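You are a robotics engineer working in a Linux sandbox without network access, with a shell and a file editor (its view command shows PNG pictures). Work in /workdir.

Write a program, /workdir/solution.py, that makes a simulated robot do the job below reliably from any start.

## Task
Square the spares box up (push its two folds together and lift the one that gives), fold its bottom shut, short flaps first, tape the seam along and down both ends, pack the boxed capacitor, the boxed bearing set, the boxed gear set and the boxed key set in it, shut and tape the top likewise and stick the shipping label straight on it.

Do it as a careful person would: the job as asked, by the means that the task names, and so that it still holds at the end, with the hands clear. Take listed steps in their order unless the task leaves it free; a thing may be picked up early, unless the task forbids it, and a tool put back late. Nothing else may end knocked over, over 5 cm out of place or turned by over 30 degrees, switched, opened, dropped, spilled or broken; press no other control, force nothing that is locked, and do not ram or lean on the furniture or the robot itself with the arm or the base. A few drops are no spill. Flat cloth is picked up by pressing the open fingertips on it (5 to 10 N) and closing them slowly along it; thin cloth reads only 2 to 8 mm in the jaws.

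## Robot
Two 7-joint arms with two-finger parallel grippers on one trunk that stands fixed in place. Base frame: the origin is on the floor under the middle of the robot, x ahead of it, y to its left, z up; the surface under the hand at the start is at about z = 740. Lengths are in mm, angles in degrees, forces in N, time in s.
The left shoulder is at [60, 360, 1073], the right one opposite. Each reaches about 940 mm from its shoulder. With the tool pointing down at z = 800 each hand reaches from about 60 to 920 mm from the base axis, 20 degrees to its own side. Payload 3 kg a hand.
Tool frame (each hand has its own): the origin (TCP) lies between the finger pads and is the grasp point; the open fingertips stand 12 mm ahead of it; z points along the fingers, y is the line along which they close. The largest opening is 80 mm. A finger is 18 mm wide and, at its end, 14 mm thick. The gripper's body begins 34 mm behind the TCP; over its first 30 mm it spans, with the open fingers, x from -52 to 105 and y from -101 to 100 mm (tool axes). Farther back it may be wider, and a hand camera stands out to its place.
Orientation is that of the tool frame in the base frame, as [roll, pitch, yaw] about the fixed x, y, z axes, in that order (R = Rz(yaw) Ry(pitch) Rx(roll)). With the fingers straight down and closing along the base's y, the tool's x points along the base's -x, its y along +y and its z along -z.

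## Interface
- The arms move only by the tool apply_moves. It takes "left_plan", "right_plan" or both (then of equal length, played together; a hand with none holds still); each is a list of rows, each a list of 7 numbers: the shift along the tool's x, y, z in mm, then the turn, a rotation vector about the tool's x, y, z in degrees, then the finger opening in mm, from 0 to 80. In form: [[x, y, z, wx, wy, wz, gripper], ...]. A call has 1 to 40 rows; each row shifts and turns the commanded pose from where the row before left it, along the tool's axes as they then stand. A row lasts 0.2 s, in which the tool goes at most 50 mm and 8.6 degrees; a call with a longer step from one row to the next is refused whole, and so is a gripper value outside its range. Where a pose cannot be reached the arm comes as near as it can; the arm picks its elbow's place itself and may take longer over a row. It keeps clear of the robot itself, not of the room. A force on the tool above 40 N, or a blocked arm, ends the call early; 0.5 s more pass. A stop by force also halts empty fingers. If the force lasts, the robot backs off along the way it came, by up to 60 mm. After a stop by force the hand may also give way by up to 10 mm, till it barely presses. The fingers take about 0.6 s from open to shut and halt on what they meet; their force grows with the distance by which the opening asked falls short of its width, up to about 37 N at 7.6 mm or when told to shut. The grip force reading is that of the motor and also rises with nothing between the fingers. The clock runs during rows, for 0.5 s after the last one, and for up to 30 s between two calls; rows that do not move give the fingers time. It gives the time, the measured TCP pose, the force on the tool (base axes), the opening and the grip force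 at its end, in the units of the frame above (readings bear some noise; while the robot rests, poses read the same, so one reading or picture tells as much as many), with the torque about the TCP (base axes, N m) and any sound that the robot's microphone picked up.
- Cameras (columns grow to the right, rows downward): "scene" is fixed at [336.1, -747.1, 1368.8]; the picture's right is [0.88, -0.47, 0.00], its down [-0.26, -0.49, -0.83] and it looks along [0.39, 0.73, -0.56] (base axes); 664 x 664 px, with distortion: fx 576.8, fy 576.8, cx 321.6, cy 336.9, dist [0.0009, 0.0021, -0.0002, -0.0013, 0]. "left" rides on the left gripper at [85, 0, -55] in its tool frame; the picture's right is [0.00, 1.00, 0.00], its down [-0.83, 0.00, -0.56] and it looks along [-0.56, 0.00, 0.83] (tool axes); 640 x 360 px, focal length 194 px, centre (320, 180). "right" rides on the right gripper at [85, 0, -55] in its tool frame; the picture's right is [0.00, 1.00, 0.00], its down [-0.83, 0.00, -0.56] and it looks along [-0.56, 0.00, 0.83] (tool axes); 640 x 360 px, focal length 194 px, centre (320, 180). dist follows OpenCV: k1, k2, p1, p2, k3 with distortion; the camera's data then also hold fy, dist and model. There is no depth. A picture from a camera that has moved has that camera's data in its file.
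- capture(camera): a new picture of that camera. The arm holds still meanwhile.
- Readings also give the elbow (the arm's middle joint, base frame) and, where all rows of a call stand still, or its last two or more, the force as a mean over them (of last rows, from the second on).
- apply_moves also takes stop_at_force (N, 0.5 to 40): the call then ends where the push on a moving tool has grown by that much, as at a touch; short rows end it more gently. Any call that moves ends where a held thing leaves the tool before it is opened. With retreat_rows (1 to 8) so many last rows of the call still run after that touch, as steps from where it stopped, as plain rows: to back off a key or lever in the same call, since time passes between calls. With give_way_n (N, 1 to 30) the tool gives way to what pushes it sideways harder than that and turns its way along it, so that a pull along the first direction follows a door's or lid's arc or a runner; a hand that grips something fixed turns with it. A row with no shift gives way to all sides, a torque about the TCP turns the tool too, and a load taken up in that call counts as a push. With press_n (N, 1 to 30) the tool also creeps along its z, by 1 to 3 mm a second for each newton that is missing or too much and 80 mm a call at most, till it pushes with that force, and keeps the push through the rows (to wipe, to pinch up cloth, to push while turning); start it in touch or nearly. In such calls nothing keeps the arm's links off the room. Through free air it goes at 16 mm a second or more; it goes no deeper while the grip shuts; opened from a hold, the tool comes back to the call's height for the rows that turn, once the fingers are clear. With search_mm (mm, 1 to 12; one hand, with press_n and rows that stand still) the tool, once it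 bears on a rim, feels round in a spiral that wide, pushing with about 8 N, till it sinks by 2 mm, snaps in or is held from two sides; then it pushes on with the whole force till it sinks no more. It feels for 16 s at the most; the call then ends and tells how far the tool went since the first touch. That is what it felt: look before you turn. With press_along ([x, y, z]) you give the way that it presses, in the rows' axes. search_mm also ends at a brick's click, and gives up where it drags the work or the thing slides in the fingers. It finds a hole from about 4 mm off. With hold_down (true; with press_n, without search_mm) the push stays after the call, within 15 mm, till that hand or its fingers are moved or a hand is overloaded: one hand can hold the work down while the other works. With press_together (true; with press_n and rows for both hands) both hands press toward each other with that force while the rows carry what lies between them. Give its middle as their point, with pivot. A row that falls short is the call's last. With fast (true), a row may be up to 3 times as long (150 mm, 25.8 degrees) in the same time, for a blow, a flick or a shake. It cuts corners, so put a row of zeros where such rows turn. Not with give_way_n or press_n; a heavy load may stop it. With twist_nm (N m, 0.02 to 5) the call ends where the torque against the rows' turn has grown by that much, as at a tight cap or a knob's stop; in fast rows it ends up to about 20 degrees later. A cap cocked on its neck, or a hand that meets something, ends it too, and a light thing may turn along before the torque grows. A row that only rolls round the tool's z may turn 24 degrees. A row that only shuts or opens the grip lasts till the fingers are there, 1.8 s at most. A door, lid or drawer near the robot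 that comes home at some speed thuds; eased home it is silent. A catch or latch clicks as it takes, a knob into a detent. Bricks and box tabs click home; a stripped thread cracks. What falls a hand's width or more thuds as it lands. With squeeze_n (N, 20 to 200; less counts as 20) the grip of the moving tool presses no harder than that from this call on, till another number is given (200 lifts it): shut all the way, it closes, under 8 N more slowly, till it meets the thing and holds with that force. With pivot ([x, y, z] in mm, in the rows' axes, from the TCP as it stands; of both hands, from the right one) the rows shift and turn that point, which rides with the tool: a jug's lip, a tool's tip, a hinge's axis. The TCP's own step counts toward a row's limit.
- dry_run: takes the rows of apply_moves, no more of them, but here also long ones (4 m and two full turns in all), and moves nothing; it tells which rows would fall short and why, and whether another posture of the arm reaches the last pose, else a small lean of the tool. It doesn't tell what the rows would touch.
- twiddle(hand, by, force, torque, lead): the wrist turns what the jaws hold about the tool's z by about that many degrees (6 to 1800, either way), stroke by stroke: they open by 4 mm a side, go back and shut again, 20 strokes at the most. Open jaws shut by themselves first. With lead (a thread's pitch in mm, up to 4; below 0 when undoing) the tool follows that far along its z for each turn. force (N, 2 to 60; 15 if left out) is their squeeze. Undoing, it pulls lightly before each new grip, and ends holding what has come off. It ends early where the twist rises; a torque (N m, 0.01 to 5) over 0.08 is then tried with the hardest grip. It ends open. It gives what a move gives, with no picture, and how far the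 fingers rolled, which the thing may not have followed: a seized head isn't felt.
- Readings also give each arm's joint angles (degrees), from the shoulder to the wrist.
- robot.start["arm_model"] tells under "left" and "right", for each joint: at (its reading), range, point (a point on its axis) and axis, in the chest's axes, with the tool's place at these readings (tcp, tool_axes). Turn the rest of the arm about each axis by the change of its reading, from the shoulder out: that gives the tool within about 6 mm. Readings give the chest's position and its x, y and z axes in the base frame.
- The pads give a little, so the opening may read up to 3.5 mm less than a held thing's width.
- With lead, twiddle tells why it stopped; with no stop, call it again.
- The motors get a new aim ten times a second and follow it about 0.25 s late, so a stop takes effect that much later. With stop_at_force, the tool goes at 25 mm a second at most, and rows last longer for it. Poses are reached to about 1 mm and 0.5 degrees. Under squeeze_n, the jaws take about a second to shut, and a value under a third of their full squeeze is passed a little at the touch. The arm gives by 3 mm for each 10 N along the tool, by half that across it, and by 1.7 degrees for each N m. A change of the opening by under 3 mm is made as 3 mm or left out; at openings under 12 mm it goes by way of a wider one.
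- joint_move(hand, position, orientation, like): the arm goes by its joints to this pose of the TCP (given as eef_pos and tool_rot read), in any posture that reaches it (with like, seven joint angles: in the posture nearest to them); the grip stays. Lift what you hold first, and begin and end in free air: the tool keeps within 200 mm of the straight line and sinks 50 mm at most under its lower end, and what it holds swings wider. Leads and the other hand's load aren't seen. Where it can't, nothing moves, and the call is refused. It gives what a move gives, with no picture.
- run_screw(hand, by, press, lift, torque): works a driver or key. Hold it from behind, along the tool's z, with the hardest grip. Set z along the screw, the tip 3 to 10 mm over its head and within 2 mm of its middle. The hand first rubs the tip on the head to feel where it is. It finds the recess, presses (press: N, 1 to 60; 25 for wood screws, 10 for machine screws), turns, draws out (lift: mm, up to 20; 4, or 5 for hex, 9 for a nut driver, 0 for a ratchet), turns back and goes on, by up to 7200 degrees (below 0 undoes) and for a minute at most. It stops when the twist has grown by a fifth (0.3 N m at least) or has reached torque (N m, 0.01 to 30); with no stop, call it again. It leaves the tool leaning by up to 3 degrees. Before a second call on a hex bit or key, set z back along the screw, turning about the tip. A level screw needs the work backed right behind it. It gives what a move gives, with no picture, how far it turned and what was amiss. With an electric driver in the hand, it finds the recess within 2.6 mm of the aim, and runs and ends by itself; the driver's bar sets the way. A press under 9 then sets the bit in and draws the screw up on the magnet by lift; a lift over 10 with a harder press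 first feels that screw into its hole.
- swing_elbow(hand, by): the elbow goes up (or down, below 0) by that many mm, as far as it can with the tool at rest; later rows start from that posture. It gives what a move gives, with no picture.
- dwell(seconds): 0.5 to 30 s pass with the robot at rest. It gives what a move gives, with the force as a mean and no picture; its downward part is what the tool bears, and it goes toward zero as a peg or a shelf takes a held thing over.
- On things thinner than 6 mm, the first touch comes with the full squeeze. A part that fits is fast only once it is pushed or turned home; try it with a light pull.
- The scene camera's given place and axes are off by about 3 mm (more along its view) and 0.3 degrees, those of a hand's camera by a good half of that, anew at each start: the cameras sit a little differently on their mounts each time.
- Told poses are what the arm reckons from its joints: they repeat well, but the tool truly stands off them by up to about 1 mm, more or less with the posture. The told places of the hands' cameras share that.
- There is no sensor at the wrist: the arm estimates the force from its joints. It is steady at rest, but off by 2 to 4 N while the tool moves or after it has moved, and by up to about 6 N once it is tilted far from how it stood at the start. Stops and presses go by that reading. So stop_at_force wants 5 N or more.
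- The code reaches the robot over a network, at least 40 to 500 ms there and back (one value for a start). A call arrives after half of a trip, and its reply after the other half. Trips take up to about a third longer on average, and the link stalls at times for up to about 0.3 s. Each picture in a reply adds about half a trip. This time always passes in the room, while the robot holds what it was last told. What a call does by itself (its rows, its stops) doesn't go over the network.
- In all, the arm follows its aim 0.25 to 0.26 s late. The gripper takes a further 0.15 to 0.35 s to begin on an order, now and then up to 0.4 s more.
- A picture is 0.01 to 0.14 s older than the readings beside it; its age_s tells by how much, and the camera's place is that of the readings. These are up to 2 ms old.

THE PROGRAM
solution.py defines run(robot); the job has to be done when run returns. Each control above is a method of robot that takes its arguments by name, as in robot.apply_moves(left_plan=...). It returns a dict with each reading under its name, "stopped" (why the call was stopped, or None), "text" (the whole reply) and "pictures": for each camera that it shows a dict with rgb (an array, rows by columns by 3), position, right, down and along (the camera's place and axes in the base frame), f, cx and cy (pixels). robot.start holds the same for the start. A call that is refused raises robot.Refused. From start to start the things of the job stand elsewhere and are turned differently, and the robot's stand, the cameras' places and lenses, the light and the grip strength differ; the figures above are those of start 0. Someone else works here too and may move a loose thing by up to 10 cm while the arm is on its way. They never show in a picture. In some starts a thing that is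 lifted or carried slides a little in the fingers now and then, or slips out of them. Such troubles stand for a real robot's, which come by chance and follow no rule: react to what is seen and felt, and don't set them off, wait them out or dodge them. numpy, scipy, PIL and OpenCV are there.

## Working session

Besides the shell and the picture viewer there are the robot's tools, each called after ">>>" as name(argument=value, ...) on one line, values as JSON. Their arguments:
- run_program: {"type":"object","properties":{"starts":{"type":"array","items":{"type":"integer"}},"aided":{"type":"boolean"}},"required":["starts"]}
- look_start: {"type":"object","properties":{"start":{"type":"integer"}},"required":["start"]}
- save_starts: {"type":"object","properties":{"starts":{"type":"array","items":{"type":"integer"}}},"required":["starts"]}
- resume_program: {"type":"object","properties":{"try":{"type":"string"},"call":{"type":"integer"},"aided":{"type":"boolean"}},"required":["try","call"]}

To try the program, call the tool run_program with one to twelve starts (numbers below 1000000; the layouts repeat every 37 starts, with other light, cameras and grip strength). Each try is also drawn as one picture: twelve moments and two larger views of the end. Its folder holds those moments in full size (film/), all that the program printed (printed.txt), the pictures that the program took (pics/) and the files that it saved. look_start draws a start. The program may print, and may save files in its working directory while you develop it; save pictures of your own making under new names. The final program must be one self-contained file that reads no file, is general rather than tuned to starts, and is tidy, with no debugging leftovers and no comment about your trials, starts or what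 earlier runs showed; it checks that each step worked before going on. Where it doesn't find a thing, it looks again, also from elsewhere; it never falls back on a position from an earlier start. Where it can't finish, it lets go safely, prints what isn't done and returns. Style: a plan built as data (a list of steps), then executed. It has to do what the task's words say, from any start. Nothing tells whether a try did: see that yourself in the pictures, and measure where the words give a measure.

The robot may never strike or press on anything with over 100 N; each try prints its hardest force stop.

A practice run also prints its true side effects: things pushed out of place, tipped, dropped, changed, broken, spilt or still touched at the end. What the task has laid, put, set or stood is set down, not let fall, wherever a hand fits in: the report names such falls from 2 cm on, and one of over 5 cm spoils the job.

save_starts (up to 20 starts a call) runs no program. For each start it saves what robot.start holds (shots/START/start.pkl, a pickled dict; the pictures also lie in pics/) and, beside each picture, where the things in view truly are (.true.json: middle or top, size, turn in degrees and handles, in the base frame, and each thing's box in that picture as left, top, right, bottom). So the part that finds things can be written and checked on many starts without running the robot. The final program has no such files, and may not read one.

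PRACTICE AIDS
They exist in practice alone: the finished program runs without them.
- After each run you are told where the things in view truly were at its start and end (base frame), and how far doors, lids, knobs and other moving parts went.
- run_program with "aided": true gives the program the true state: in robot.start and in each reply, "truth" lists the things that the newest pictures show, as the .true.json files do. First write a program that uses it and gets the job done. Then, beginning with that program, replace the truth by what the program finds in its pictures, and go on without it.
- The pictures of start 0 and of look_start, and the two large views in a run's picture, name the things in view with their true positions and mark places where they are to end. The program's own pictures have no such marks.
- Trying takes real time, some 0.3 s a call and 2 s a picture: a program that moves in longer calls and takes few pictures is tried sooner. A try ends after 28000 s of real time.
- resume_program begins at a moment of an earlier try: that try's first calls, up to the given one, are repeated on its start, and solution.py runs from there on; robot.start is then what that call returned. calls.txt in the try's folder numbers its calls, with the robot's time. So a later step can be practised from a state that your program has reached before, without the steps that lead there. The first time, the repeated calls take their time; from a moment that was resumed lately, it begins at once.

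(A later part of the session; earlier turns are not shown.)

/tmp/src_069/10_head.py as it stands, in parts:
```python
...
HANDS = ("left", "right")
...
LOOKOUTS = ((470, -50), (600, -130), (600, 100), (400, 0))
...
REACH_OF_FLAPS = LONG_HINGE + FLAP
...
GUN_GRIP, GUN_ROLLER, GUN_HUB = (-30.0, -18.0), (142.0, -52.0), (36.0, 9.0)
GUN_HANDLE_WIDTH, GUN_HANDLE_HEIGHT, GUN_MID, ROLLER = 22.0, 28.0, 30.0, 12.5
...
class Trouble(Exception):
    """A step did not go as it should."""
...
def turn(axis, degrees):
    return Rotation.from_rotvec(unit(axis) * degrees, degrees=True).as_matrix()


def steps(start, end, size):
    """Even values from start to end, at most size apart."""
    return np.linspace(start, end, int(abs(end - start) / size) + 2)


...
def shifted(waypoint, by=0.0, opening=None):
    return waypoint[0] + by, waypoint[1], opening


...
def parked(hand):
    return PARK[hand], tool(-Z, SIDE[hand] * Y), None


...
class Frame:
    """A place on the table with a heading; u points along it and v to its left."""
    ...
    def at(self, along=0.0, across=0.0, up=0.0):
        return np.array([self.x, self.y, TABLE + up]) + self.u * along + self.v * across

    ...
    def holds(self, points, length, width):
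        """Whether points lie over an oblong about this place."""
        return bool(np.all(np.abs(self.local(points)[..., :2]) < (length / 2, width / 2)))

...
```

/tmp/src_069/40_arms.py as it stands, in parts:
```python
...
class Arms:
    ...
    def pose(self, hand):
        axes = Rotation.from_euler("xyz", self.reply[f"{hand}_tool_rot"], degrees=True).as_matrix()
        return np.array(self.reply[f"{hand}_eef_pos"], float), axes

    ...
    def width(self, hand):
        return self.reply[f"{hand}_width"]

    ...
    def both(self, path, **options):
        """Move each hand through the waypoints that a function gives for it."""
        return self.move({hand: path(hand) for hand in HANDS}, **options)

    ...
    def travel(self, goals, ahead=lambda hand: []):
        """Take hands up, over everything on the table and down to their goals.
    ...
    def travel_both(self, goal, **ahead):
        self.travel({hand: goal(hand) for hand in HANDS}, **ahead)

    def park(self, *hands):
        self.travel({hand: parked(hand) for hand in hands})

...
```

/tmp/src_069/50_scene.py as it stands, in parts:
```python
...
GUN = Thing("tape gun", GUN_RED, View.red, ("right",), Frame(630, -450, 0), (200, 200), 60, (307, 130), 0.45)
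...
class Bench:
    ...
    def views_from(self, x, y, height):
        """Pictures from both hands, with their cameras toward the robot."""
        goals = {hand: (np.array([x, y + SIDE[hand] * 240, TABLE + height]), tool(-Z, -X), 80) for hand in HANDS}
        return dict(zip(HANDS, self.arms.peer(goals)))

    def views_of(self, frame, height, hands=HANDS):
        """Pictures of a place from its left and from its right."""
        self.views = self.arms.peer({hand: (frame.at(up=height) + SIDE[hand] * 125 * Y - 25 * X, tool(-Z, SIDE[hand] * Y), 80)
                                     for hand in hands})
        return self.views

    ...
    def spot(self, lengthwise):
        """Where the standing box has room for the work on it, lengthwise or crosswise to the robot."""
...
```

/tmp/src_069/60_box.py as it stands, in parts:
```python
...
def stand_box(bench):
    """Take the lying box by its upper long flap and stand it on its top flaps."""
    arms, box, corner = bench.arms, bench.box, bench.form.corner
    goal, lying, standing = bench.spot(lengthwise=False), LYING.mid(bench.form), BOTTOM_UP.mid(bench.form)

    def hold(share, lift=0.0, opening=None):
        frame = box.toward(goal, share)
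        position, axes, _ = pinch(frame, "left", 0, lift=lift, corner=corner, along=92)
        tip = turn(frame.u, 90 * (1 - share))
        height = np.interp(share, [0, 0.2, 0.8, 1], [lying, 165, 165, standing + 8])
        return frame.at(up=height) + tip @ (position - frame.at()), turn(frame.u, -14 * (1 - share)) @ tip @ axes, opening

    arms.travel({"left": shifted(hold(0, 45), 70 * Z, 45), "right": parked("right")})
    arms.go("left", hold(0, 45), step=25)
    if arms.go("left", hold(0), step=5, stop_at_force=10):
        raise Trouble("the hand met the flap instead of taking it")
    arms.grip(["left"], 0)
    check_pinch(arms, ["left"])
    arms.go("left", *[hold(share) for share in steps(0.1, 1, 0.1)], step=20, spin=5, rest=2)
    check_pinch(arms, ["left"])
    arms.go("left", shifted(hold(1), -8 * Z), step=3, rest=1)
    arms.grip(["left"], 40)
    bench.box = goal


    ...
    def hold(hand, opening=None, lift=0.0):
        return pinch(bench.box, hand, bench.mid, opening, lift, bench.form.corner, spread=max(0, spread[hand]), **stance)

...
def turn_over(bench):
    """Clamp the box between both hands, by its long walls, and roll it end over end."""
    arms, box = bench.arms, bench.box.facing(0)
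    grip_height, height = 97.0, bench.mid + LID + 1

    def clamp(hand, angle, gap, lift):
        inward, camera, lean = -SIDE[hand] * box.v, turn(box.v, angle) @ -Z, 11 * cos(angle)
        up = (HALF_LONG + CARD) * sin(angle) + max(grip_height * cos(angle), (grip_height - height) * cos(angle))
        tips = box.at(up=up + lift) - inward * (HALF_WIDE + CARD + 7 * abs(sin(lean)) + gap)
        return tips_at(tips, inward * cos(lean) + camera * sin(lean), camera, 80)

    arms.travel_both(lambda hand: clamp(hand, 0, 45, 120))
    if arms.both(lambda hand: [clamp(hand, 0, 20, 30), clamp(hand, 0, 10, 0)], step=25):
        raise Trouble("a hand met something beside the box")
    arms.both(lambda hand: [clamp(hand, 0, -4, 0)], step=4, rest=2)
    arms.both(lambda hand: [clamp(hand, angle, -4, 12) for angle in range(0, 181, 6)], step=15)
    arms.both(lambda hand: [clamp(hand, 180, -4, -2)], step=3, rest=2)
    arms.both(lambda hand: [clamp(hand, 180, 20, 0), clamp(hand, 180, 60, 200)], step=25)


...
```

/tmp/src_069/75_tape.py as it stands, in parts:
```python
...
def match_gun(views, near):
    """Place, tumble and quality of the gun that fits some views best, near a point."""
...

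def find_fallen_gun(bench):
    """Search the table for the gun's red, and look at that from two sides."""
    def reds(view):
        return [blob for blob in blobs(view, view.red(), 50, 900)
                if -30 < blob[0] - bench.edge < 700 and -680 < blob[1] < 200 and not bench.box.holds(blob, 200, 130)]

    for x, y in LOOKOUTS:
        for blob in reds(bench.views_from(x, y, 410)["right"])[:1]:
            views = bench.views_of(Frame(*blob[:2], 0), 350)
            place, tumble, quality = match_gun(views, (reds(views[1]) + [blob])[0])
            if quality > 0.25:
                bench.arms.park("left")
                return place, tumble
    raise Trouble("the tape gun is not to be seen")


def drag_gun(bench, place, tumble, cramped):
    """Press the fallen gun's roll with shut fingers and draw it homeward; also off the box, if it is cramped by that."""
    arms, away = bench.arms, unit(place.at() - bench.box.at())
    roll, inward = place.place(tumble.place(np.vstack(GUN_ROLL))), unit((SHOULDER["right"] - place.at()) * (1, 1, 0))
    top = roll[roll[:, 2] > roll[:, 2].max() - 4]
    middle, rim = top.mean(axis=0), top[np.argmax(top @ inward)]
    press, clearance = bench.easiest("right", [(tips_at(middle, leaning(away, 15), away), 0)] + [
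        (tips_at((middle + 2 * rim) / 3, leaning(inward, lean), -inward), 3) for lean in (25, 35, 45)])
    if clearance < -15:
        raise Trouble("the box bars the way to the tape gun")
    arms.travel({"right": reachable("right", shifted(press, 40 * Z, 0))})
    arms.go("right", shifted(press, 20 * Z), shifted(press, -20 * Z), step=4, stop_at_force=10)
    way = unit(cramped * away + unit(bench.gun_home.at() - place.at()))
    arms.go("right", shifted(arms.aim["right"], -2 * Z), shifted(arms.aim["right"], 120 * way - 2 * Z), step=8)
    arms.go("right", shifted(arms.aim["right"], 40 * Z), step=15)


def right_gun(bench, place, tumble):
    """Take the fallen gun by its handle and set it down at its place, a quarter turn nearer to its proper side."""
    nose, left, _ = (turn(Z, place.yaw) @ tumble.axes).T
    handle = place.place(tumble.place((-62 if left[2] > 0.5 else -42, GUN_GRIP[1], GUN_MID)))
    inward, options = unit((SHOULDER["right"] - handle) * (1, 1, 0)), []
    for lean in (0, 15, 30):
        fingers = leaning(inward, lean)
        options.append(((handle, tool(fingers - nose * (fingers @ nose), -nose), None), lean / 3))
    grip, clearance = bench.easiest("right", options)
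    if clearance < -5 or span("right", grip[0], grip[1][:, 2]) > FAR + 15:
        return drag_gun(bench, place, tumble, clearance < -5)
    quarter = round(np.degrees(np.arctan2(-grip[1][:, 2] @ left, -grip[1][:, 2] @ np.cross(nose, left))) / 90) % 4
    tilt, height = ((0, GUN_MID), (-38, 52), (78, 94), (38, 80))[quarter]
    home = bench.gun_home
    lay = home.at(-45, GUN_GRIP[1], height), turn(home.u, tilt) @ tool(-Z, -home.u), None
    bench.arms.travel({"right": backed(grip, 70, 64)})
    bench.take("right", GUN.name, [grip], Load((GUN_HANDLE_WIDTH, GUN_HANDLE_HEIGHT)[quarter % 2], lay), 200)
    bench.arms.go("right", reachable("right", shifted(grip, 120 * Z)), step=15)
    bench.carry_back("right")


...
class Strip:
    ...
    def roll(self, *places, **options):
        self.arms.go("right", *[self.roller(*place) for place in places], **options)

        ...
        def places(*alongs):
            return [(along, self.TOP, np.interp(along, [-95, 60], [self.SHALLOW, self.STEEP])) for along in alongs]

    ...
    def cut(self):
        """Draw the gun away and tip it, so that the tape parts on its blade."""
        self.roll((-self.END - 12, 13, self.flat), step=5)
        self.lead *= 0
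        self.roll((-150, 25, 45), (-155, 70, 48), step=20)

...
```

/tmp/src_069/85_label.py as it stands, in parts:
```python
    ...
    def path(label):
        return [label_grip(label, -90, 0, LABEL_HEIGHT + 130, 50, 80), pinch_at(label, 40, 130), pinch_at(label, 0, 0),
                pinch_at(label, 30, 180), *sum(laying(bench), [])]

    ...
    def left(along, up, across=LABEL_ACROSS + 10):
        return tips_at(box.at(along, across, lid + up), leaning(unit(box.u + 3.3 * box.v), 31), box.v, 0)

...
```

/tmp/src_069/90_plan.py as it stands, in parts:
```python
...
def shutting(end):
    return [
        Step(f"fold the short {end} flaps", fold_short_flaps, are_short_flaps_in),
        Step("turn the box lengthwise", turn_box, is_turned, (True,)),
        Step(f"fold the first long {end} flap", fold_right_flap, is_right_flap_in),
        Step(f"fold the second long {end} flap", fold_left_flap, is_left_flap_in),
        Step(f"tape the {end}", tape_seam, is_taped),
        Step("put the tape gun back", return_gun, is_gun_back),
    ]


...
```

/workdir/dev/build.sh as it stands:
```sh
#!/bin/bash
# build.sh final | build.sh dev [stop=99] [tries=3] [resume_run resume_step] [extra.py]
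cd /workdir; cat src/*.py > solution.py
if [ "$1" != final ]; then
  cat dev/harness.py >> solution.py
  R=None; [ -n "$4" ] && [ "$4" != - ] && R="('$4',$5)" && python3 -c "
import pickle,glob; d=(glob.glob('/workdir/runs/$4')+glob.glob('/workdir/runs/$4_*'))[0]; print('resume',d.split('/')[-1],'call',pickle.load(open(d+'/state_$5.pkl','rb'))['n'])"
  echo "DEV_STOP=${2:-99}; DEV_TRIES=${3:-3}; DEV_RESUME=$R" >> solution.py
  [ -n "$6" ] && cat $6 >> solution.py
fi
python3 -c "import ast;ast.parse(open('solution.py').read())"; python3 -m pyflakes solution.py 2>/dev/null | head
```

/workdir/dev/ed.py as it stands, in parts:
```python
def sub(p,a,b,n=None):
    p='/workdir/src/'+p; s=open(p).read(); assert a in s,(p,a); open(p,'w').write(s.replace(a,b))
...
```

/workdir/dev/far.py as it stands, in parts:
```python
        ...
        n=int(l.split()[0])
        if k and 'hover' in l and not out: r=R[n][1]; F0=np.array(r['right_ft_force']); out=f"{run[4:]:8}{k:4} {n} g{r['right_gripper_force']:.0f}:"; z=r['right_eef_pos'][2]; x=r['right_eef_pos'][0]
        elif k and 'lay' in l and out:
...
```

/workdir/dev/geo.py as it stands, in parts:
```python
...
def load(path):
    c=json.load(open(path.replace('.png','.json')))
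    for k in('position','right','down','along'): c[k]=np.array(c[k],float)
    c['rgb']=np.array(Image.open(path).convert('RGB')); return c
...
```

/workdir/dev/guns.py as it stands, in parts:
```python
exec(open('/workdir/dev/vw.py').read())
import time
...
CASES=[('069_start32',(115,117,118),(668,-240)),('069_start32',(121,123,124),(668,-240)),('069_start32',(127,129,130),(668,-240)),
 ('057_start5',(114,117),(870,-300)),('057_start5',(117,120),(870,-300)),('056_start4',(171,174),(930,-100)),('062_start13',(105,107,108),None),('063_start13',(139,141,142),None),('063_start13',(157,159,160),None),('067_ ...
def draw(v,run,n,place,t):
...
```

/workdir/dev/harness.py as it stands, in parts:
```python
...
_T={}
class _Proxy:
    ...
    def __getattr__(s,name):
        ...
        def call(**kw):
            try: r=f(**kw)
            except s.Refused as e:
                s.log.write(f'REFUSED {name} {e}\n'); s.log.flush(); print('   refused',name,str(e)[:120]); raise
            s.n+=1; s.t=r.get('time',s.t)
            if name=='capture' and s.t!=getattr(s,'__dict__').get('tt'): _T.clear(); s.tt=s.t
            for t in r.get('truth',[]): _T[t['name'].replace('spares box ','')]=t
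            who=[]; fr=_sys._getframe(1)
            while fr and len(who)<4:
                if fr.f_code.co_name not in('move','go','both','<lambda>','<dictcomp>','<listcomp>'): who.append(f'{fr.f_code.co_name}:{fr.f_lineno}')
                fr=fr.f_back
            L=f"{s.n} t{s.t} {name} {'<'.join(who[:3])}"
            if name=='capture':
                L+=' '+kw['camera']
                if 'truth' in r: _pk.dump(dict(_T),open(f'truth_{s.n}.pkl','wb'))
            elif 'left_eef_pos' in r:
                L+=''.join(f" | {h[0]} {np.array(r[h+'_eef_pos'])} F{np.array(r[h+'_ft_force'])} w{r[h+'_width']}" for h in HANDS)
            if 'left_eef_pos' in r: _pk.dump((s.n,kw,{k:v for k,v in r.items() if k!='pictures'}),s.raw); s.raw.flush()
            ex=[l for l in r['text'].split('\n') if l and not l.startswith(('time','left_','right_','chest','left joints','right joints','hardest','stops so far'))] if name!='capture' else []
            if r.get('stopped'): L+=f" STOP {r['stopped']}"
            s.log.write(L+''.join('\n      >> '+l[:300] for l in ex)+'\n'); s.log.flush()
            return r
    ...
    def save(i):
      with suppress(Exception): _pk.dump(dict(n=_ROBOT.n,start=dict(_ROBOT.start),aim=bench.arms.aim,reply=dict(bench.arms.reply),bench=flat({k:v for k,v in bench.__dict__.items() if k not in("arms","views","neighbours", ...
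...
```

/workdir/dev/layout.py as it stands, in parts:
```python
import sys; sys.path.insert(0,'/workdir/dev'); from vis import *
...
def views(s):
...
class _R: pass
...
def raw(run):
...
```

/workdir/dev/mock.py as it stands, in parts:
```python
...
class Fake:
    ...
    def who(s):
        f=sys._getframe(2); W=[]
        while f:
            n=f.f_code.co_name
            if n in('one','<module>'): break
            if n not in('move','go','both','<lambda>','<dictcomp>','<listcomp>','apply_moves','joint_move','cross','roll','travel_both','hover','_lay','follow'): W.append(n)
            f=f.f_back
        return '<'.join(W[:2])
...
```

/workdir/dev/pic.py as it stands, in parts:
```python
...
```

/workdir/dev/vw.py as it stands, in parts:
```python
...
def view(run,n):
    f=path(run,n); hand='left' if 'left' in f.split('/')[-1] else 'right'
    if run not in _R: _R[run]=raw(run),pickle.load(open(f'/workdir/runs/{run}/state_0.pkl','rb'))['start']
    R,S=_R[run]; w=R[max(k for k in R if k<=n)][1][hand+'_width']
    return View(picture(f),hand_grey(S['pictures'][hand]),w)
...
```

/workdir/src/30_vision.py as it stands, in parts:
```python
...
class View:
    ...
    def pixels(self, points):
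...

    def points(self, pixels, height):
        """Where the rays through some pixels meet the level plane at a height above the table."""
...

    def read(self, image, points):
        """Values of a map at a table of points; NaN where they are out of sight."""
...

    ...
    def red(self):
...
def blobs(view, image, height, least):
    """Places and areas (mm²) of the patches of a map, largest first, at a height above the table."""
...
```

View /workdir/v/a.png

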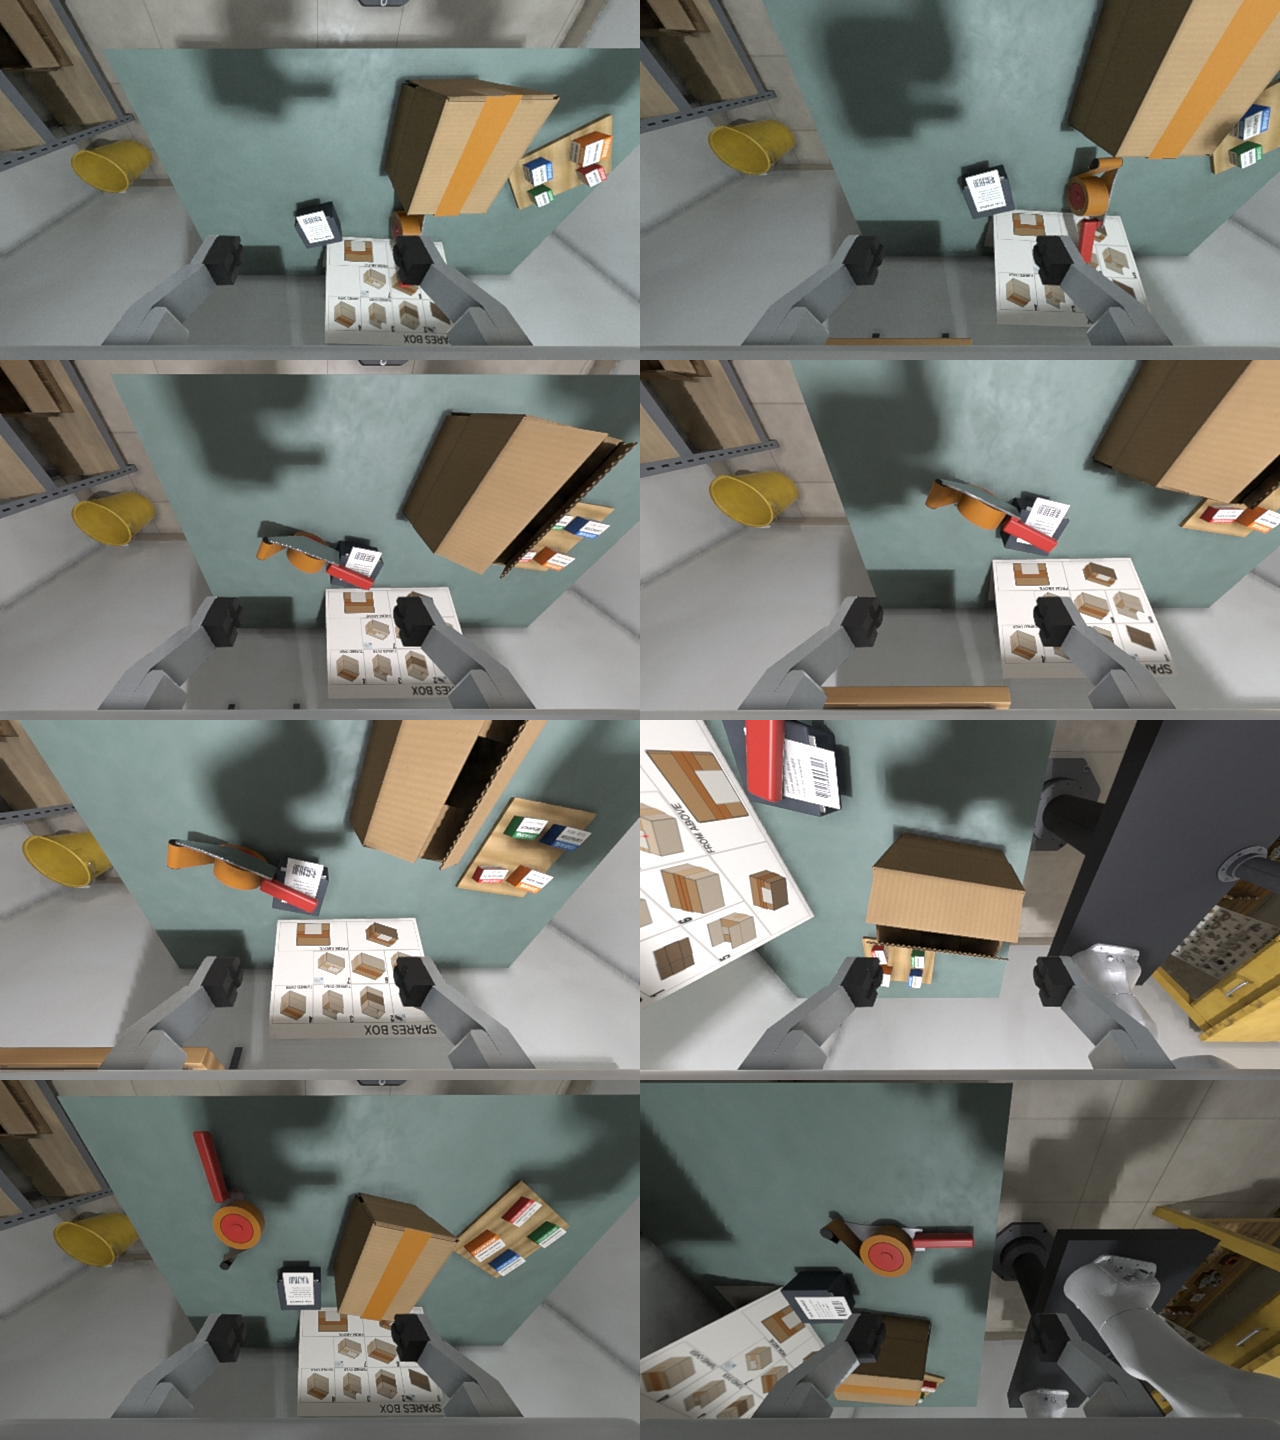

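```bash
cd /workdir && python3 - <<'E'
p='dev/vw.py'; s=open(p).read()
s=s.replace("pickle.load(open(f'/workdir/runs/{run}/state_0.pkl','rb'))['start']","pickle.load(open(sorted(glob.glob(f'/workdir/runs/{run}/state_*.pkl'))[0],'rb'))['start']")
open(p,'w').write(s)
p='dev/guns.py'; s=open(p).read()
s=s.replace("(870,-300)","(870,-370)").replace("(930,-100)","(900,-150)")
open(p,'w').write(s)
E
python3 dev/guns.py && python3 -c "
from PIL import Image
im=Image.open('/workdir/v/a.png'); im.resize((im.width*3//4,im.height*3//4)).save('/workdir/v/b.png')"
```

```text
069_start32 (115, 117, 118) [ 736. -348.  -50.] [186.  -5.  -0.] 0.31 10
069_start32 (121, 123, 124) [ 739. -343.  -51.] [191.  -6.  -0.] 0.24 9
069_start32 (127, 129, 130) [ 739. -343.  311.] [188.  -0.   0.] 0.22 9
057_start5 (114, 117) [ 774. -190.   60.] [-115.   13.    0.] 0.31 7
057_start5 (117, 120) [ 703. -320.  243.] [-90.   3.   0.] 0.56 7
056_start4 (171, 174) [837. -27. 184.] [-99.  20.   0.] 0.47 7
062_start13 (105, 107, 108) [ 570. -467.    6.] [0 0 6] 0.85 1
063_start13 (139, 141, 142) [ 587. -343.  270.] [0 0 6] 0.8 1
063_start13 (157, 159, 160) [ 576. -479.    0.] [0 0 6] 0.85 1
```

View /workdir/v/b.png

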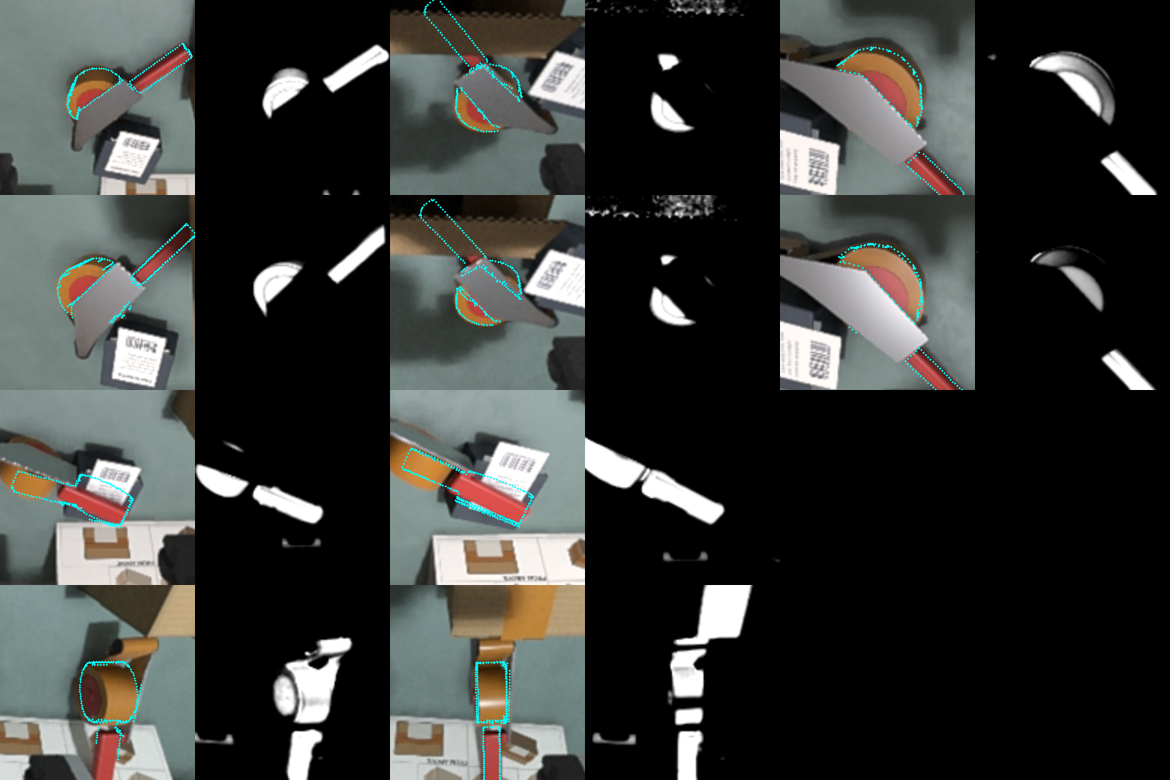

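```bash
cd /workdir && PYTHONPATH=dev python3 - <<'E'
from ed import *
cut('75_tape.py','def find_fallen_gun','def drag_gun','''def find_fallen_gun(bench):
    """Search the table for the gun's red, and look at that from the two sides on which the box hides least of it."""
    def reds(view):
        return [blob for blob in blobs(view, view.red(), 50, 900)
                if -30 < blob[0] - bench.edge < 700 and -680 < blob[1] < 200 and not bench.box.holds(blob, 200, 130)]

    def hindrance(view, blob):
        sight = np.linspace(blob, view.points(view.pixels(blob), bench.mid + REACH_OF_FLAPS), 10)
        return sum(bench.box.holds(point, 260, 190) for point in sight)

    for x, y in LOOKOUTS:
        lookout = bench.views_from(x, y, 410)["right"]
        for blob in reds(lookout)[:1]:
            views = bench.views_of(Frame(*blob[:2], 0), 350)[::-1] + [lookout]
            views = sorted(views, key=partial(hindrance, blob=blob))[:2]
            place, tumble, quality = match_gun(views, (reds(views[0]) + [blob])[0])
            if quality > 0.2:
                bench.arms.park("left")
                return place, tumble
    raise Trouble("the tape gun is not to be seen")


''')
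sub('60_box.py','''    arms.travel({"left": shifted(hold(0, 45), 70 * Z, 45), "right": parked("right")})
''','''    path = [hold(share) for share in steps(0.1, 1, 0.1)]
    arms.park("right")
    arms.travel({"left": shifted(hold(0, 45), 70 * Z, 45)}, ahead=lambda _: [hold(0, 45), hold(0), *path])
''')
sub('60_box.py','''*[hold(share) for share in steps(0.1, 1, 0.1)], step=20, spin=5''','''*path, step=20, spin=5''')
sub('60_box.py','''    arms.travel_both(lambda hand: clamp(hand, 0, 45, 120))
''','''    def roll(hand):
        return [clamp(hand, angle, -4, 12) for angle in range(0, 181, 6)]

    arms.travel_both(lambda hand: clamp(hand, 0, 45, 120), ahead=roll)
''')
sub('60_box.py','''    arms.both(lambda hand: [clamp(hand, angle, -4, 12) for angle in range(0, 181, 6)], step=15)
''','''    arms.both(roll, step=15)
''')
E
python3 - <<'E'
import sys,glob; sys.path.insert(0,'dev')
from layout import *
np.set_printoptions(precision=0,suppress=True,linewidth=200)
for d in sorted(glob.glob('runs/06[679]_*')):
    run=d[5:]; R=raw(run); L=[int(l.split()[0]) for l in open(d+'/log.txt') if 'follow:' in l and 'open_box' in l]
    f=lambda n:np.array([R[n][1]['left_ft_force'][1],R[n][1]['right_ft_force'][1],R[n][1]['left_ft_force'][2]])
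    import re; m=re.findall(r'== 2.*',open(d+'/log.txt').read())
    print(run,[f(n).round().tolist() for n in L[:3]],open(d+'/steps.txt').read().split('\n')[1].split('] [')[1][:24])
E
```

```text
066_start0 [[16.0, -17.0, 5.0], [18.0, -18.0, 3.0], [2.0, -3.0, 0.0]] 53 1 -6 2]/53.4 [0 0 0 0Traceback (most recent call last):
  File "<stdin>", line 8, in <module>
IndexError: list index out of range
```

```bash
cd /workdir && python3 - <<'E'
import sys,glob; sys.path.insert(0,'dev')
from layout import *
np.set_printoptions(precision=0,suppress=True,linewidth=200)
for d in sorted(glob.glob('runs/06[679]_*')):
    run=d[5:]; R=raw(run); L=[int(l.split()[0]) for l in open(d+'/log.txt') if 'follow:' in l and 'open_box' in l]
    f=lambda n:[round(R[n][1]['left_ft_force'][1]),round(R[n][1]['right_ft_force'][1])]
    g=lambda n:round(float(np.linalg.norm(np.subtract(R[n][1]['left_eef_pos'],R[n][1]['right_eef_pos']))),1)
    print(run[2:],[f(n) for n in L[:3]],g(L[0]),g(L[1]),open(d+'/steps.txt').read().split('\n')[1][22:64])
E
```

```text
6_start0 [[16, -17], [18, -18], [2, -3]] 387.4 384.8  e[-1.3 2.8 0.6] [53 1 -6 2]/53.4 [0 0 0 0
6_start1 [[12, -15], [15, -17], [2, -2]] 386.7 384.0  
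6_start13 [[15, -17], [19, -20], [1, -2]] 387.1 384.4  
6_start2 [[14, -16], [20, -20], [1, -2]] 387.3 387.9  
6_start3 [[17, -18], [19, -20], [2, -2]] 387.8 384.9  
6_start6 [[16, -16], [18, -16], [2, -2]] 387.2 384.5  
6_start7 [[19, -17], [20, -20], [4, -2]] 387.6 384.8  e[ 1.6 4.7 -0.2] [52 1 2 1]/52.5 [0 0 0 0
6_start8 [[13, -15], [21, -20], [2, -3]] 386.1 386.8 4 e[-2.6 3.7 0.7] [ 54  0 -12  3]/53.0 [0 
7_start0 [[15, -14], [22, -20], [4, -2]] 387.6 388.3  e[-1.3 2.7 0.6] [52 0 6 2]/52.3 [0 0 0 0]
7_start11 [[14, -14], [16, -18], [-1, -2]] 386.5 383.8  
7_start12 [[14, -13], [20, -19], [1, 0]] 387.2 388.1  
7_start13 [[18, -16], [19, -19], [0, -3]] 387.2 384.4  
7_start19 [[16, -16], [18, -17], [1, -2]] 387.4 384.9  
7_start20 [[13, -15], [16, -15], [2, -1]] 386.6 383.8  
7_start22 [[14, -15], [17, -15], [4, -2]] 386.8 384.1  e[-0.4 2.3 0.1] [52 0 4 0]/51.9 [0 0 0 0]
7_start23 [[15, -20], [19, -20], [-1, -3]] 387.9 385.0 8 e[1.9 0.9 0.1] [52 2 5 0]/52.6 [0 0 0 0]
7_start24 [[14, -14], [19, -19], [1, -2]] 386.8 387.9  
7_start25 [[15, -14], [20, -20], [2, -2]] 386.5 387.2  
7_start3 [[18, -16], [19, -19], [2, -2]] 387.6 384.7  
7_start9 [[16, -16], [18, -18], [3, -2]] 386.9 384.2  
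9_start0 [[16, -15], [20, -18], [3, -2]] 387.6 384.9  e[-0.9 2.6 -0.2] [53 1 2 1]/53.6 [0 1 0 0
9_start19 [[15, -16], [18, -18], [4, -2]] 387.3 385.0  
9_start22 [[14, -14], [20, -20], [5, -2]] 387.0 387.9  e[-0.4 2. -0.1] [53 1 -7 1]/53.2 [0 0 0 0
9_start26 [[16, -16], [1, -2], [16, -16]] 387.0 384.1  
9_start27 [[14, -14], [20, -20], [3, -3]] 387.2 387.7  
9_start29 [[17, -14], [22, -20], [2, -1]] 387.2 388.1  
9_start30 [[14, -15], [16, -17], [0, 1]] 387.3 384.8  
9_start32 [[14, -15], [17, -17], [1, -2]] 387.2 384.2  
9_start33 [[16, -15], [18, -19], [2, -1]] 387.2 384.6  
9_start34 [[15, -15], [19, -19], [2, -1]] 386.8 384.7  
9_start36 [[15, -17], [18, -19], [1, -4]] 387.1 384.8  
9_start6 [[15, -16], [19, -21], [1, -2]] 387.3 388.5  
```

```bash
cd /workdir && cat > dev/gunexp.py <<'E'
def _sync(bench,n):
    a=bench.arms; a.reply=_ROBOT._r.start; a.aim={h:(*a.pose(h),a.width(h)) for h in HANDS}; _ROBOT.n=n
    if not getattr(bench,'station',None): bench.station=bench.spot(True)
_ffg=find_fallen_gun
def find_fallen_gun(bench):
    place,tumble=_ffg(bench); t=_T.get('red tape gun',{})
    print(f"  @{_ROBOT.n} est",np.round(astuple(place)),np.round(astuple(tumble)),place.place(tumble.place((-93,-18,29))),'true',t.get('handles'),t.get('yaw'),t.get('tilt'))
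    return place,tumble
_first=[1]
def _exp(bench):
    if _first:
        _first.clear(); _sync(bench,_CALL); bench.gun_home=bench.places[GUN.name]
    _ACT(bench)
E
(cat dev/gunexp.py; echo "_CALL=112; _ACT=tape_seam; PLAN[8]=Step('exp',_exp,is_taped)") > /tmp/e.py; dev/build.sh dev 10 5 069_start32 8 /tmp/e.py
```

```text
resume 069_start32 call 88
```

>>> resume_program(try="069_start32", call=112, aided=true)

```text
start 32: the program ran to its end; ended at 376 s after 61 calls; force stops 0; side effects: none; picture: runs/070_start32/film.png
truly, at the start (base frame, mm): spares box middle [585.0, -143.0, 742.0], turned -89.0 degrees; boxed capacitor middle [772.0, 316.0, 767.0], turned -174.0 degrees; spares box inside top [541.0, -144.0, 818.0], turned -89.0 degrees; boxed bearing set middle [671.0, 305.0, 766.0], turned -169.0 degrees; boxed gear set middle [786.0, 212.0, 769.0], turned -179.0 degrees; boxed key set middle [686.0, 191.0, 765.0], turned -162.0 degrees; shipping label middle [845.0, -283.0, 815.0], turned -107.0 degrees; spares box left bottom flap middle [500.0, -110.0, 748.0], turned to 0.0 degrees (shut 90.0, open 0.0); spares box front bottom flap middle [497.0, -145.0, 742.0], turned to 0.0 degrees (shut 90.0, open 0.0); spares box left wall middle [585.0, -108.0, 748.0], turned to 2.0 degrees (shut 90.0, open 0.0); spares box back bottom flap middle [500.0, -295.0, 751.0], turned to 0.0 degrees (shut 90.0, open 0.0); spares box back wall middle [589.0, -293.0, 751.0], turned to 178.0 degrees (shut 90.0, open 0.0); spares box right bottom flap middle [505.0, -330.0, 744.0], turned to -0.0 degrees (shut 90.0, open 0.0); spares box right wall middle [590.0, -328.0, 744.0], turned to 2.0 degrees (shut 90.0, open 0.0); spares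 box left top flap middle [670.0, -106.0, 748.0], turned to 0.0 degrees (shut 90.0, open 0.0); spares box front top flap middle [674.0, -141.0, 742.0], turned to 0.0 degrees (shut 90.0, open 0.0)
truly, at the end (base frame, mm): spares box middle [635.0, -139.0, 866.0], turned 2.0 degrees; boxed capacitor middle [772.0, 316.0, 767.0], turned -174.0 degrees; spares box inside top [632.0, -62.0, 911.0], turned 2.0 degrees; boxed bearing set middle [671.0, 305.0, 766.0], turned -169.0 degrees; boxed gear set middle [786.0, 212.0, 769.0], turned -179.0 degrees; boxed key set middle [686.0, 191.0, 765.0], turned -162.0 degrees; shipping label middle [846.0, -283.0, 815.0], turned -107.0 degrees; spares box left bottom flap middle [562.0, -66.0, 914.0], turned to 88.8 degrees (shut 90.0, open 0.0); spares box left wall middle [524.0, -66.0, 866.0], turned to 87.4 degrees (shut 90.0, open 0.0); spares box back bottom flap middle [637.0, -15.0, 940.0], turned to 52.4 degrees (shut 90.0, open 0.0); spares box front bottom flap middle [634.0, -109.0, 940.0], turned to 52.5 degrees (shut 90.0, open 0.0); spares box back wall middle [636.0, 15.0, 866.0], turned to 92.6 degrees (shut 90.0, open 0.0); spares box right bottom flap middle [709.0, -58.0, 914.0], turned to 88.8 degrees (shut 90.0, open 0.0); spares box left top flap middle [524.0, -66.0, 782.0], turned to -0.0 degrees (shut 90.0, open 0.0); spares box front top flap middle [635.0, -138.0, 778.0], turned to 0.8 degrees (shut 90.0, open 0.0); spares box right wall middle [747.0, -58.0, 866.0], turned to 87.4 degrees (shut 90.0, open 0.0)
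truly, parts that move: spares box left bottom flap turns from 90 (shut) to 0 (open) degrees: 0 at the start, -2.1 to 114.6 on the way, 88.8 at the end; spares box front bottom flap turns from 90 (shut) to 0 (open) degrees: 0 at the start, -0.4 to 90.3 on the way, 52.5 at the end; spares box left wall turns from 90 (shut) to 0 (open) degrees: 2 at the start, 2 to 134.1 on the way, 87.4 at the end; spares box back bottom flap turns from 90 (shut) to 0 (open) degrees: 0 at the start, -9.6 to 89.6 on the way, 52.4 at the end; spares box back wall turns from 90 (shut) to 0 (open) degrees: 178 at the start, 45.9 to 178 on the way, 92.6 at the end; spares box right bottom flap turns from 90 (shut) to 0 (open) degrees: -0 at the start, -1.8 to 114.4 on the way, 88.8 at the end; spares box right wall turns from 90 (shut) to 0 (open) degrees: 2 at the start, 2 to 134.1 on the way, 87.4 at the end; spares box left top flap turns from 90 (shut) to 0 (open) degrees: 0 at the start, 0 to 0 on the way, -0 at the end
  @119 est [ 735. -349.  -51.] [188.  -6.  -1.] [ 674.7 -232.1  764.6] true [[675.0, -228.0, 761.0]] -52.0 175
exp: the hand missed the tape gun
  @140 est [ 721. -350.  -60.] [193.  -8.   0.] [ 678.6 -226.1  766. ] true [[677.0, -225.0, 761.0]] -62.0 176
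exp: the hand met the tape gun instead of taking it
  @160 est [ 723. -352.  299.] [188.  -6.  -0.] [ 684.7 -225.8  763.1] true [[681.0, -224.0, 761.0]] -63.0 176
exp: the hand met the tape gun instead of taking it
FAILED 8@88 exp t376 e[0.8 1.4 0.5] [87 90 55 55]/87.4 [89 89 52 52]
```

```bash
cd /workdir && grep -v "  fit" runs/070_start32/log.txt | sed -E 's/apply_moves //; s/\| l [^|]*\|/|/; s/ +/ /g' | grep -v "capture\|peer" | cut -c1-200 | head -24
```

```text
== 8 exp
119 t259.0 cross:763<travel:785<park:799 | r [ 626.1 -359.3 1090.9] F[ 1.5 0.2 -1.2] w80.0
120 t263.1 joint_move swing:752<travel:784<right_gun:1513 | r [ 690.2 -345.8 1059.6] F[ 2.1 -0.3 -0.5] w80.0
121 t265.2 cross:763<travel:785<right_gun:1513 | r [ 689.9 -276. 837. ] F[-0.2 0.1 0.1] w64.0
122 t268.8 take:886<right_gun:1514<return_gun:1529 | r [ 707.3 -271.5 768.9] F[0.7 0.5 0. ] w64.0
123 t270.4 grip:736<take:888<right_gun:1514 | r [ 707.3 -271.4 768.8] F[0.2 0.6 0.3] w35.8
124 t271.8 grip:736<get_clear:1955<outcome:1974 | r [ 707.3 -271.4 768.8] F[0.6 0.5 0.1] w43.7
125 t272.8 get_clear:1959<outcome:1974<attempt:1980 | r [ 699.7 -273. 797. ] F[ 1.2 1.5 -4.1] w44.4
126 t274.6 rise:747<get_clear:1960<outcome:1974 | r [ 699.7 -273.3 1059.3] F[ 0.8 0.9 -1.2] w43.7
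131 t284.5 cross:763<travel:785<park:799 | r [ 470.1 -439.8 1100.1] F[ 0.5 1.2 -0.6] w79.8
140 t305.2 cross:763<travel:785<park:799 | r [ 632.1 -354.2 1089.8] F[0.3 0.9 0.6] w79.8
141 t309.7 joint_move swing:752<travel:784<right_gun:1513 | r [ 699.4 -331.4 1060. ] F[-0.6 -0.1 0.2] w79.8
142 t311.9 cross:763<travel:785<right_gun:1513 | r [ 699.2 -261. 841.9] F[ 1.6 -1.3 1. ] w63.7
143 t314.5 take:886<right_gun:1514<return_gun:1529 | r [ 702.2 -265.7 805.7] F[0.6 0.3 2.7] w63.8 STOP stopped in row 10 (right hand): the force on the tool changed by as much as was asked; the comman
 >> stopped in row 10 (right hand): the force on the tool changed by as much as was asked; the commanded pose now lies on the row's line, as far along as the tool got
144 t315.7 grip:736<get_clear:1955<outcome:1974 | r [ 702.2 -265.6 805.7] F[0.4 0.1 2.6] w63.8
145 t316.6 get_clear:1959<outcome:1974<attempt:1980 | r [ 699.7 -261.9 834.2] F[ 1. 0.1 -0.7] w63.7
146 t318.2 rise:747<get_clear:1960<outcome:1974 | r [ 698.8 -263.2 1060. ] F[ 0.9 1.1 -0.5] w63.7
151 t328.4 cross:763<travel:785<park:799 | r [ 469.4 -440.5 1099.8] F[ 2.3 0.9 -1.3] w79.8
160 t349.4 cross:763<travel:785<park:799 | r [ 636.9 -353.5 1090.3] F[ 0. 1.2 -0.1] w79.8
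161 t353.8 joint_move swing:752<travel:784<right_gun:1513 | r [ 705.8 -333.1 1059.7] F[ 1. -0.7 -0.7] w79.8
162 t356.0 cross:763<travel:785<right_gun:1513 | r [ 705.6 -263.2 837.6] F[ 1.8 -0.5 0.5] w63.7
163 t358.4 take:886<right_gun:1514<return_gun:1529 | r [ 706.8 -266.6 806.3] F[1.8 0.8 1.3] w63.7 STOP stopped in row 9 (right hand): the force on the tool changed by as much as was asked; the command
 >> stopped in row 9 (right hand): the force on the tool changed by as much as was asked; the commanded pose now lies on the row's line, as far along as the tool got
```

View /workdir/runs/070_start32/film.png

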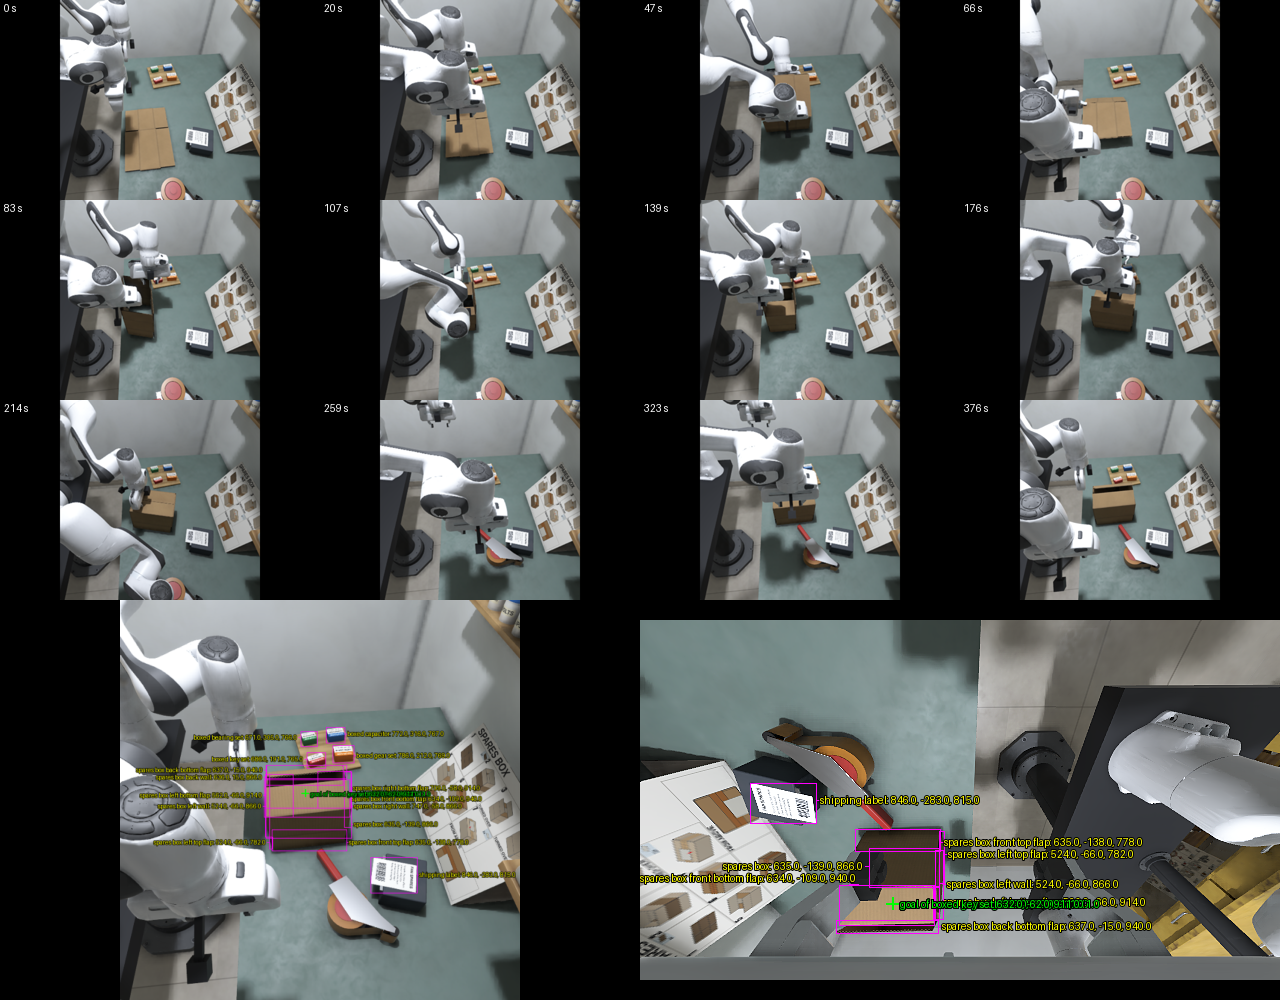

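```bash
cd /workdir && PYTHONPATH=dev python3 - <<'E'
from ed import *
sub('75_tape.py','''    nose, left, _ = (turn(Z, place.yaw) @ tumble.axes).T
    handle = place.place(tumble.place((-62 if left[2] > 0.5 else -42, GUN_GRIP[1], GUN_MID)))
''','''    nose, left, up = (turn(Z, place.yaw) @ tumble.axes).T
    along = -42 if up[2] > 0.8 else -62
    handle = place.place(tumble.place((along, GUN_GRIP[1], GUN_MID)))
''')
sub('75_tape.py','home.at(-45, GUN_GRIP[1], height)','home.at(along, GUN_GRIP[1], height)')
sub('90_plan.py','tape_seam, is_taped),','tape_seam, is_taped, tries=5),')
sub('90_plan.py','return_gun, is_gun_back),','return_gun, is_gun_back, tries=5),')
E
(cat dev/gunexp.py; echo "_CALL=112; _ACT=tape_seam; PLAN[8]=Step('exp',_exp,is_taped)") > /tmp/e.py; dev/build.sh dev 10 5 069_start32 8 /tmp/e.py
```

```text
resume 069_start32 call 88
```

>>> resume_program(try="069_start32", call=112, aided=true)

```text
start 32: the program ran to its end; ended at 411 s after 71 calls; force stops 0; side effects: none; picture: runs/071_start32/film.png
truly, at the start (base frame, mm): spares box middle [585.0, -143.0, 742.0], turned -89.0 degrees; boxed capacitor middle [772.0, 316.0, 767.0], turned -174.0 degrees; spares box inside top [541.0, -144.0, 818.0], turned -89.0 degrees; boxed bearing set middle [671.0, 305.0, 766.0], turned -169.0 degrees; boxed gear set middle [786.0, 212.0, 769.0], turned -179.0 degrees; boxed key set middle [686.0, 191.0, 765.0], turned -162.0 degrees; shipping label middle [845.0, -283.0, 815.0], turned -107.0 degrees; spares box left bottom flap middle [500.0, -110.0, 748.0], turned to 0.0 degrees (shut 90.0, open 0.0); spares box front bottom flap middle [497.0, -145.0, 742.0], turned to 0.0 degrees (shut 90.0, open 0.0); spares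 box left wall middle [585.0, -108.0, 748.0], turned to 2.0 degrees (shut 90.0, open 0.0); spares box back bottom flap middle [500.0, -295.0, 751.0], turned to 0.0 degrees (shut 90.0, open 0.0); spares box back wall middle [589.0, -293.0, 751.0], turned to 178.0 degrees (shut 90.0, open 0.0); spares box right bottom flap middle [505.0, -330.0, 744.0], turned to -0.0 degrees (shut 90.0, open 0.0); spares box right wall middle [590.0, -328.0, 744.0], turned to 2.0 degrees (shut 90.0, open 0.0); spares box left top flap middle [670.0, -106.0, 748.0], turned to 0.0 degrees (shut 90.0, open 0.0); spares box front top flap middle [674.0, -141.0, 742.0], turned to 0.0 degrees (shut 90.0, open 0.0)
truly, at the end (base frame, mm): spares box middle [629.0, -168.0, 866.0], turned -2.0 degrees; boxed capacitor middle [772.0, 316.0, 767.0], turned -174.0 degrees; spares box inside top [631.0, -92.0, 911.0], turned -2.0 degrees; boxed bearing set middle [671.0, 305.0, 766.0], turned -169.0 degrees; boxed gear set middle [786.0, 212.0, 769.0], turned -179.0 degrees; boxed key set middle [686.0, 191.0, 765.0], turned -162.0 degrees; shipping label middle [846.0, -283.0, 815.0], turned -107.0 degrees; spares box left bottom flap middle [560.0, -91.0, 914.0], turned to 88.7 degrees (shut 90.0, open 0.0); spares box left wall middle [522.0, -89.0, 866.0], turned to 87.5 degrees (shut 90.0, open 0.0); spares box back bottom flap middle [638.0, -45.0, 940.0], turned to 52.6 degrees (shut 90.0, open 0.0); spares box front bottom flap middle [630.0, -138.0, 940.0], turned to 52.8 degrees (shut 90.0, open 0.0); spares box back wall middle [639.0, -15.0, 866.0], turned to 92.5 degrees (shut 90.0, open 0.0); spares box right bottom flap middle [708.0, -92.0, 914.0], turned to 88.7 degrees (shut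 90.0, open 0.0); spares box left top flap middle [522.0, -89.0, 782.0], turned to -0.0 degrees (shut 90.0, open 0.0); spares box front top flap middle [629.0, -168.0, 778.0], turned to 1.2 degrees (shut 90.0, open 0.0); spares box right wall middle [746.0, -95.0, 866.0], turned to 87.5 degrees (shut 90.0, open 0.0)
truly, parts that move: spares box left bottom flap turns from 90 (shut) to 0 (open) degrees: 0 at the start, 0 to 88.7 on the way, 88.7 at the end; spares box front bottom flap turns from 90 (shut) to 0 (open) degrees: 0 at the start, 0 to 52.8 on the way, 52.8 at the end; spares box left wall turns from 90 (shut) to 0 (open) degrees: 2 at the start, 2 to 87.5 on the way, 87.5 at the end; spares box back bottom flap turns from 90 (shut) to 0 (open) degrees: 0 at the start, 0 to 52.6 on the way, 52.6 at the end; spares box back wall turns from 90 (shut) to 0 (open) degrees: 178 at the start, 92.5 to 178 on the way, 92.5 at the end; spares box right bottom flap turns from 90 (shut) to 0 (open) degrees: -0 at the start, -0 to 88.7 on the way, 88.7 at the end; spares box right wall turns from 90 (shut) to 0 (open) degrees: 2 at the start, 2 to 87.5 on the way, 87.5 at the end; spares box left top flap turns from 90 (shut) to 0 (open) degrees: 0 at the start, 0 to 0 on the way, -0 at the end
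  @119 est [ 736. -349.  309.] [188.  -7.  -0.] [ 675.3 -232.6  763.3] true [[676.0, -227.0, 761.0]] -52.0 174
  @130 est [ 750. -439.  285.] [185.  -6.  -0.] [ 741.7 -307.4  762.1] true [[739.0, -305.0, 761.0]] -76.0 176
exp: the hand met the tape gun instead of taking it
  @150 est [ 752. -437.  287.] [188.  -5.   0.] [ 740.7 -306.   764.8] true [[739.0, -305.0, 761.0]] -76.0 176
exp: the hand met the tape gun instead of taking it
  @170 est [ 748. -438.  284.] [184.  -5.   0.] [ 742.  -307.1  761.3] true [[739.0, -305.0, 761.0]] -76.0 176
exp: the hand met the tape gun instead of taking it
FAILED 8@88 exp t411 e[0. 0.7 0.7] [87 86 55 54]/87.5 [89 89 53 53]
```

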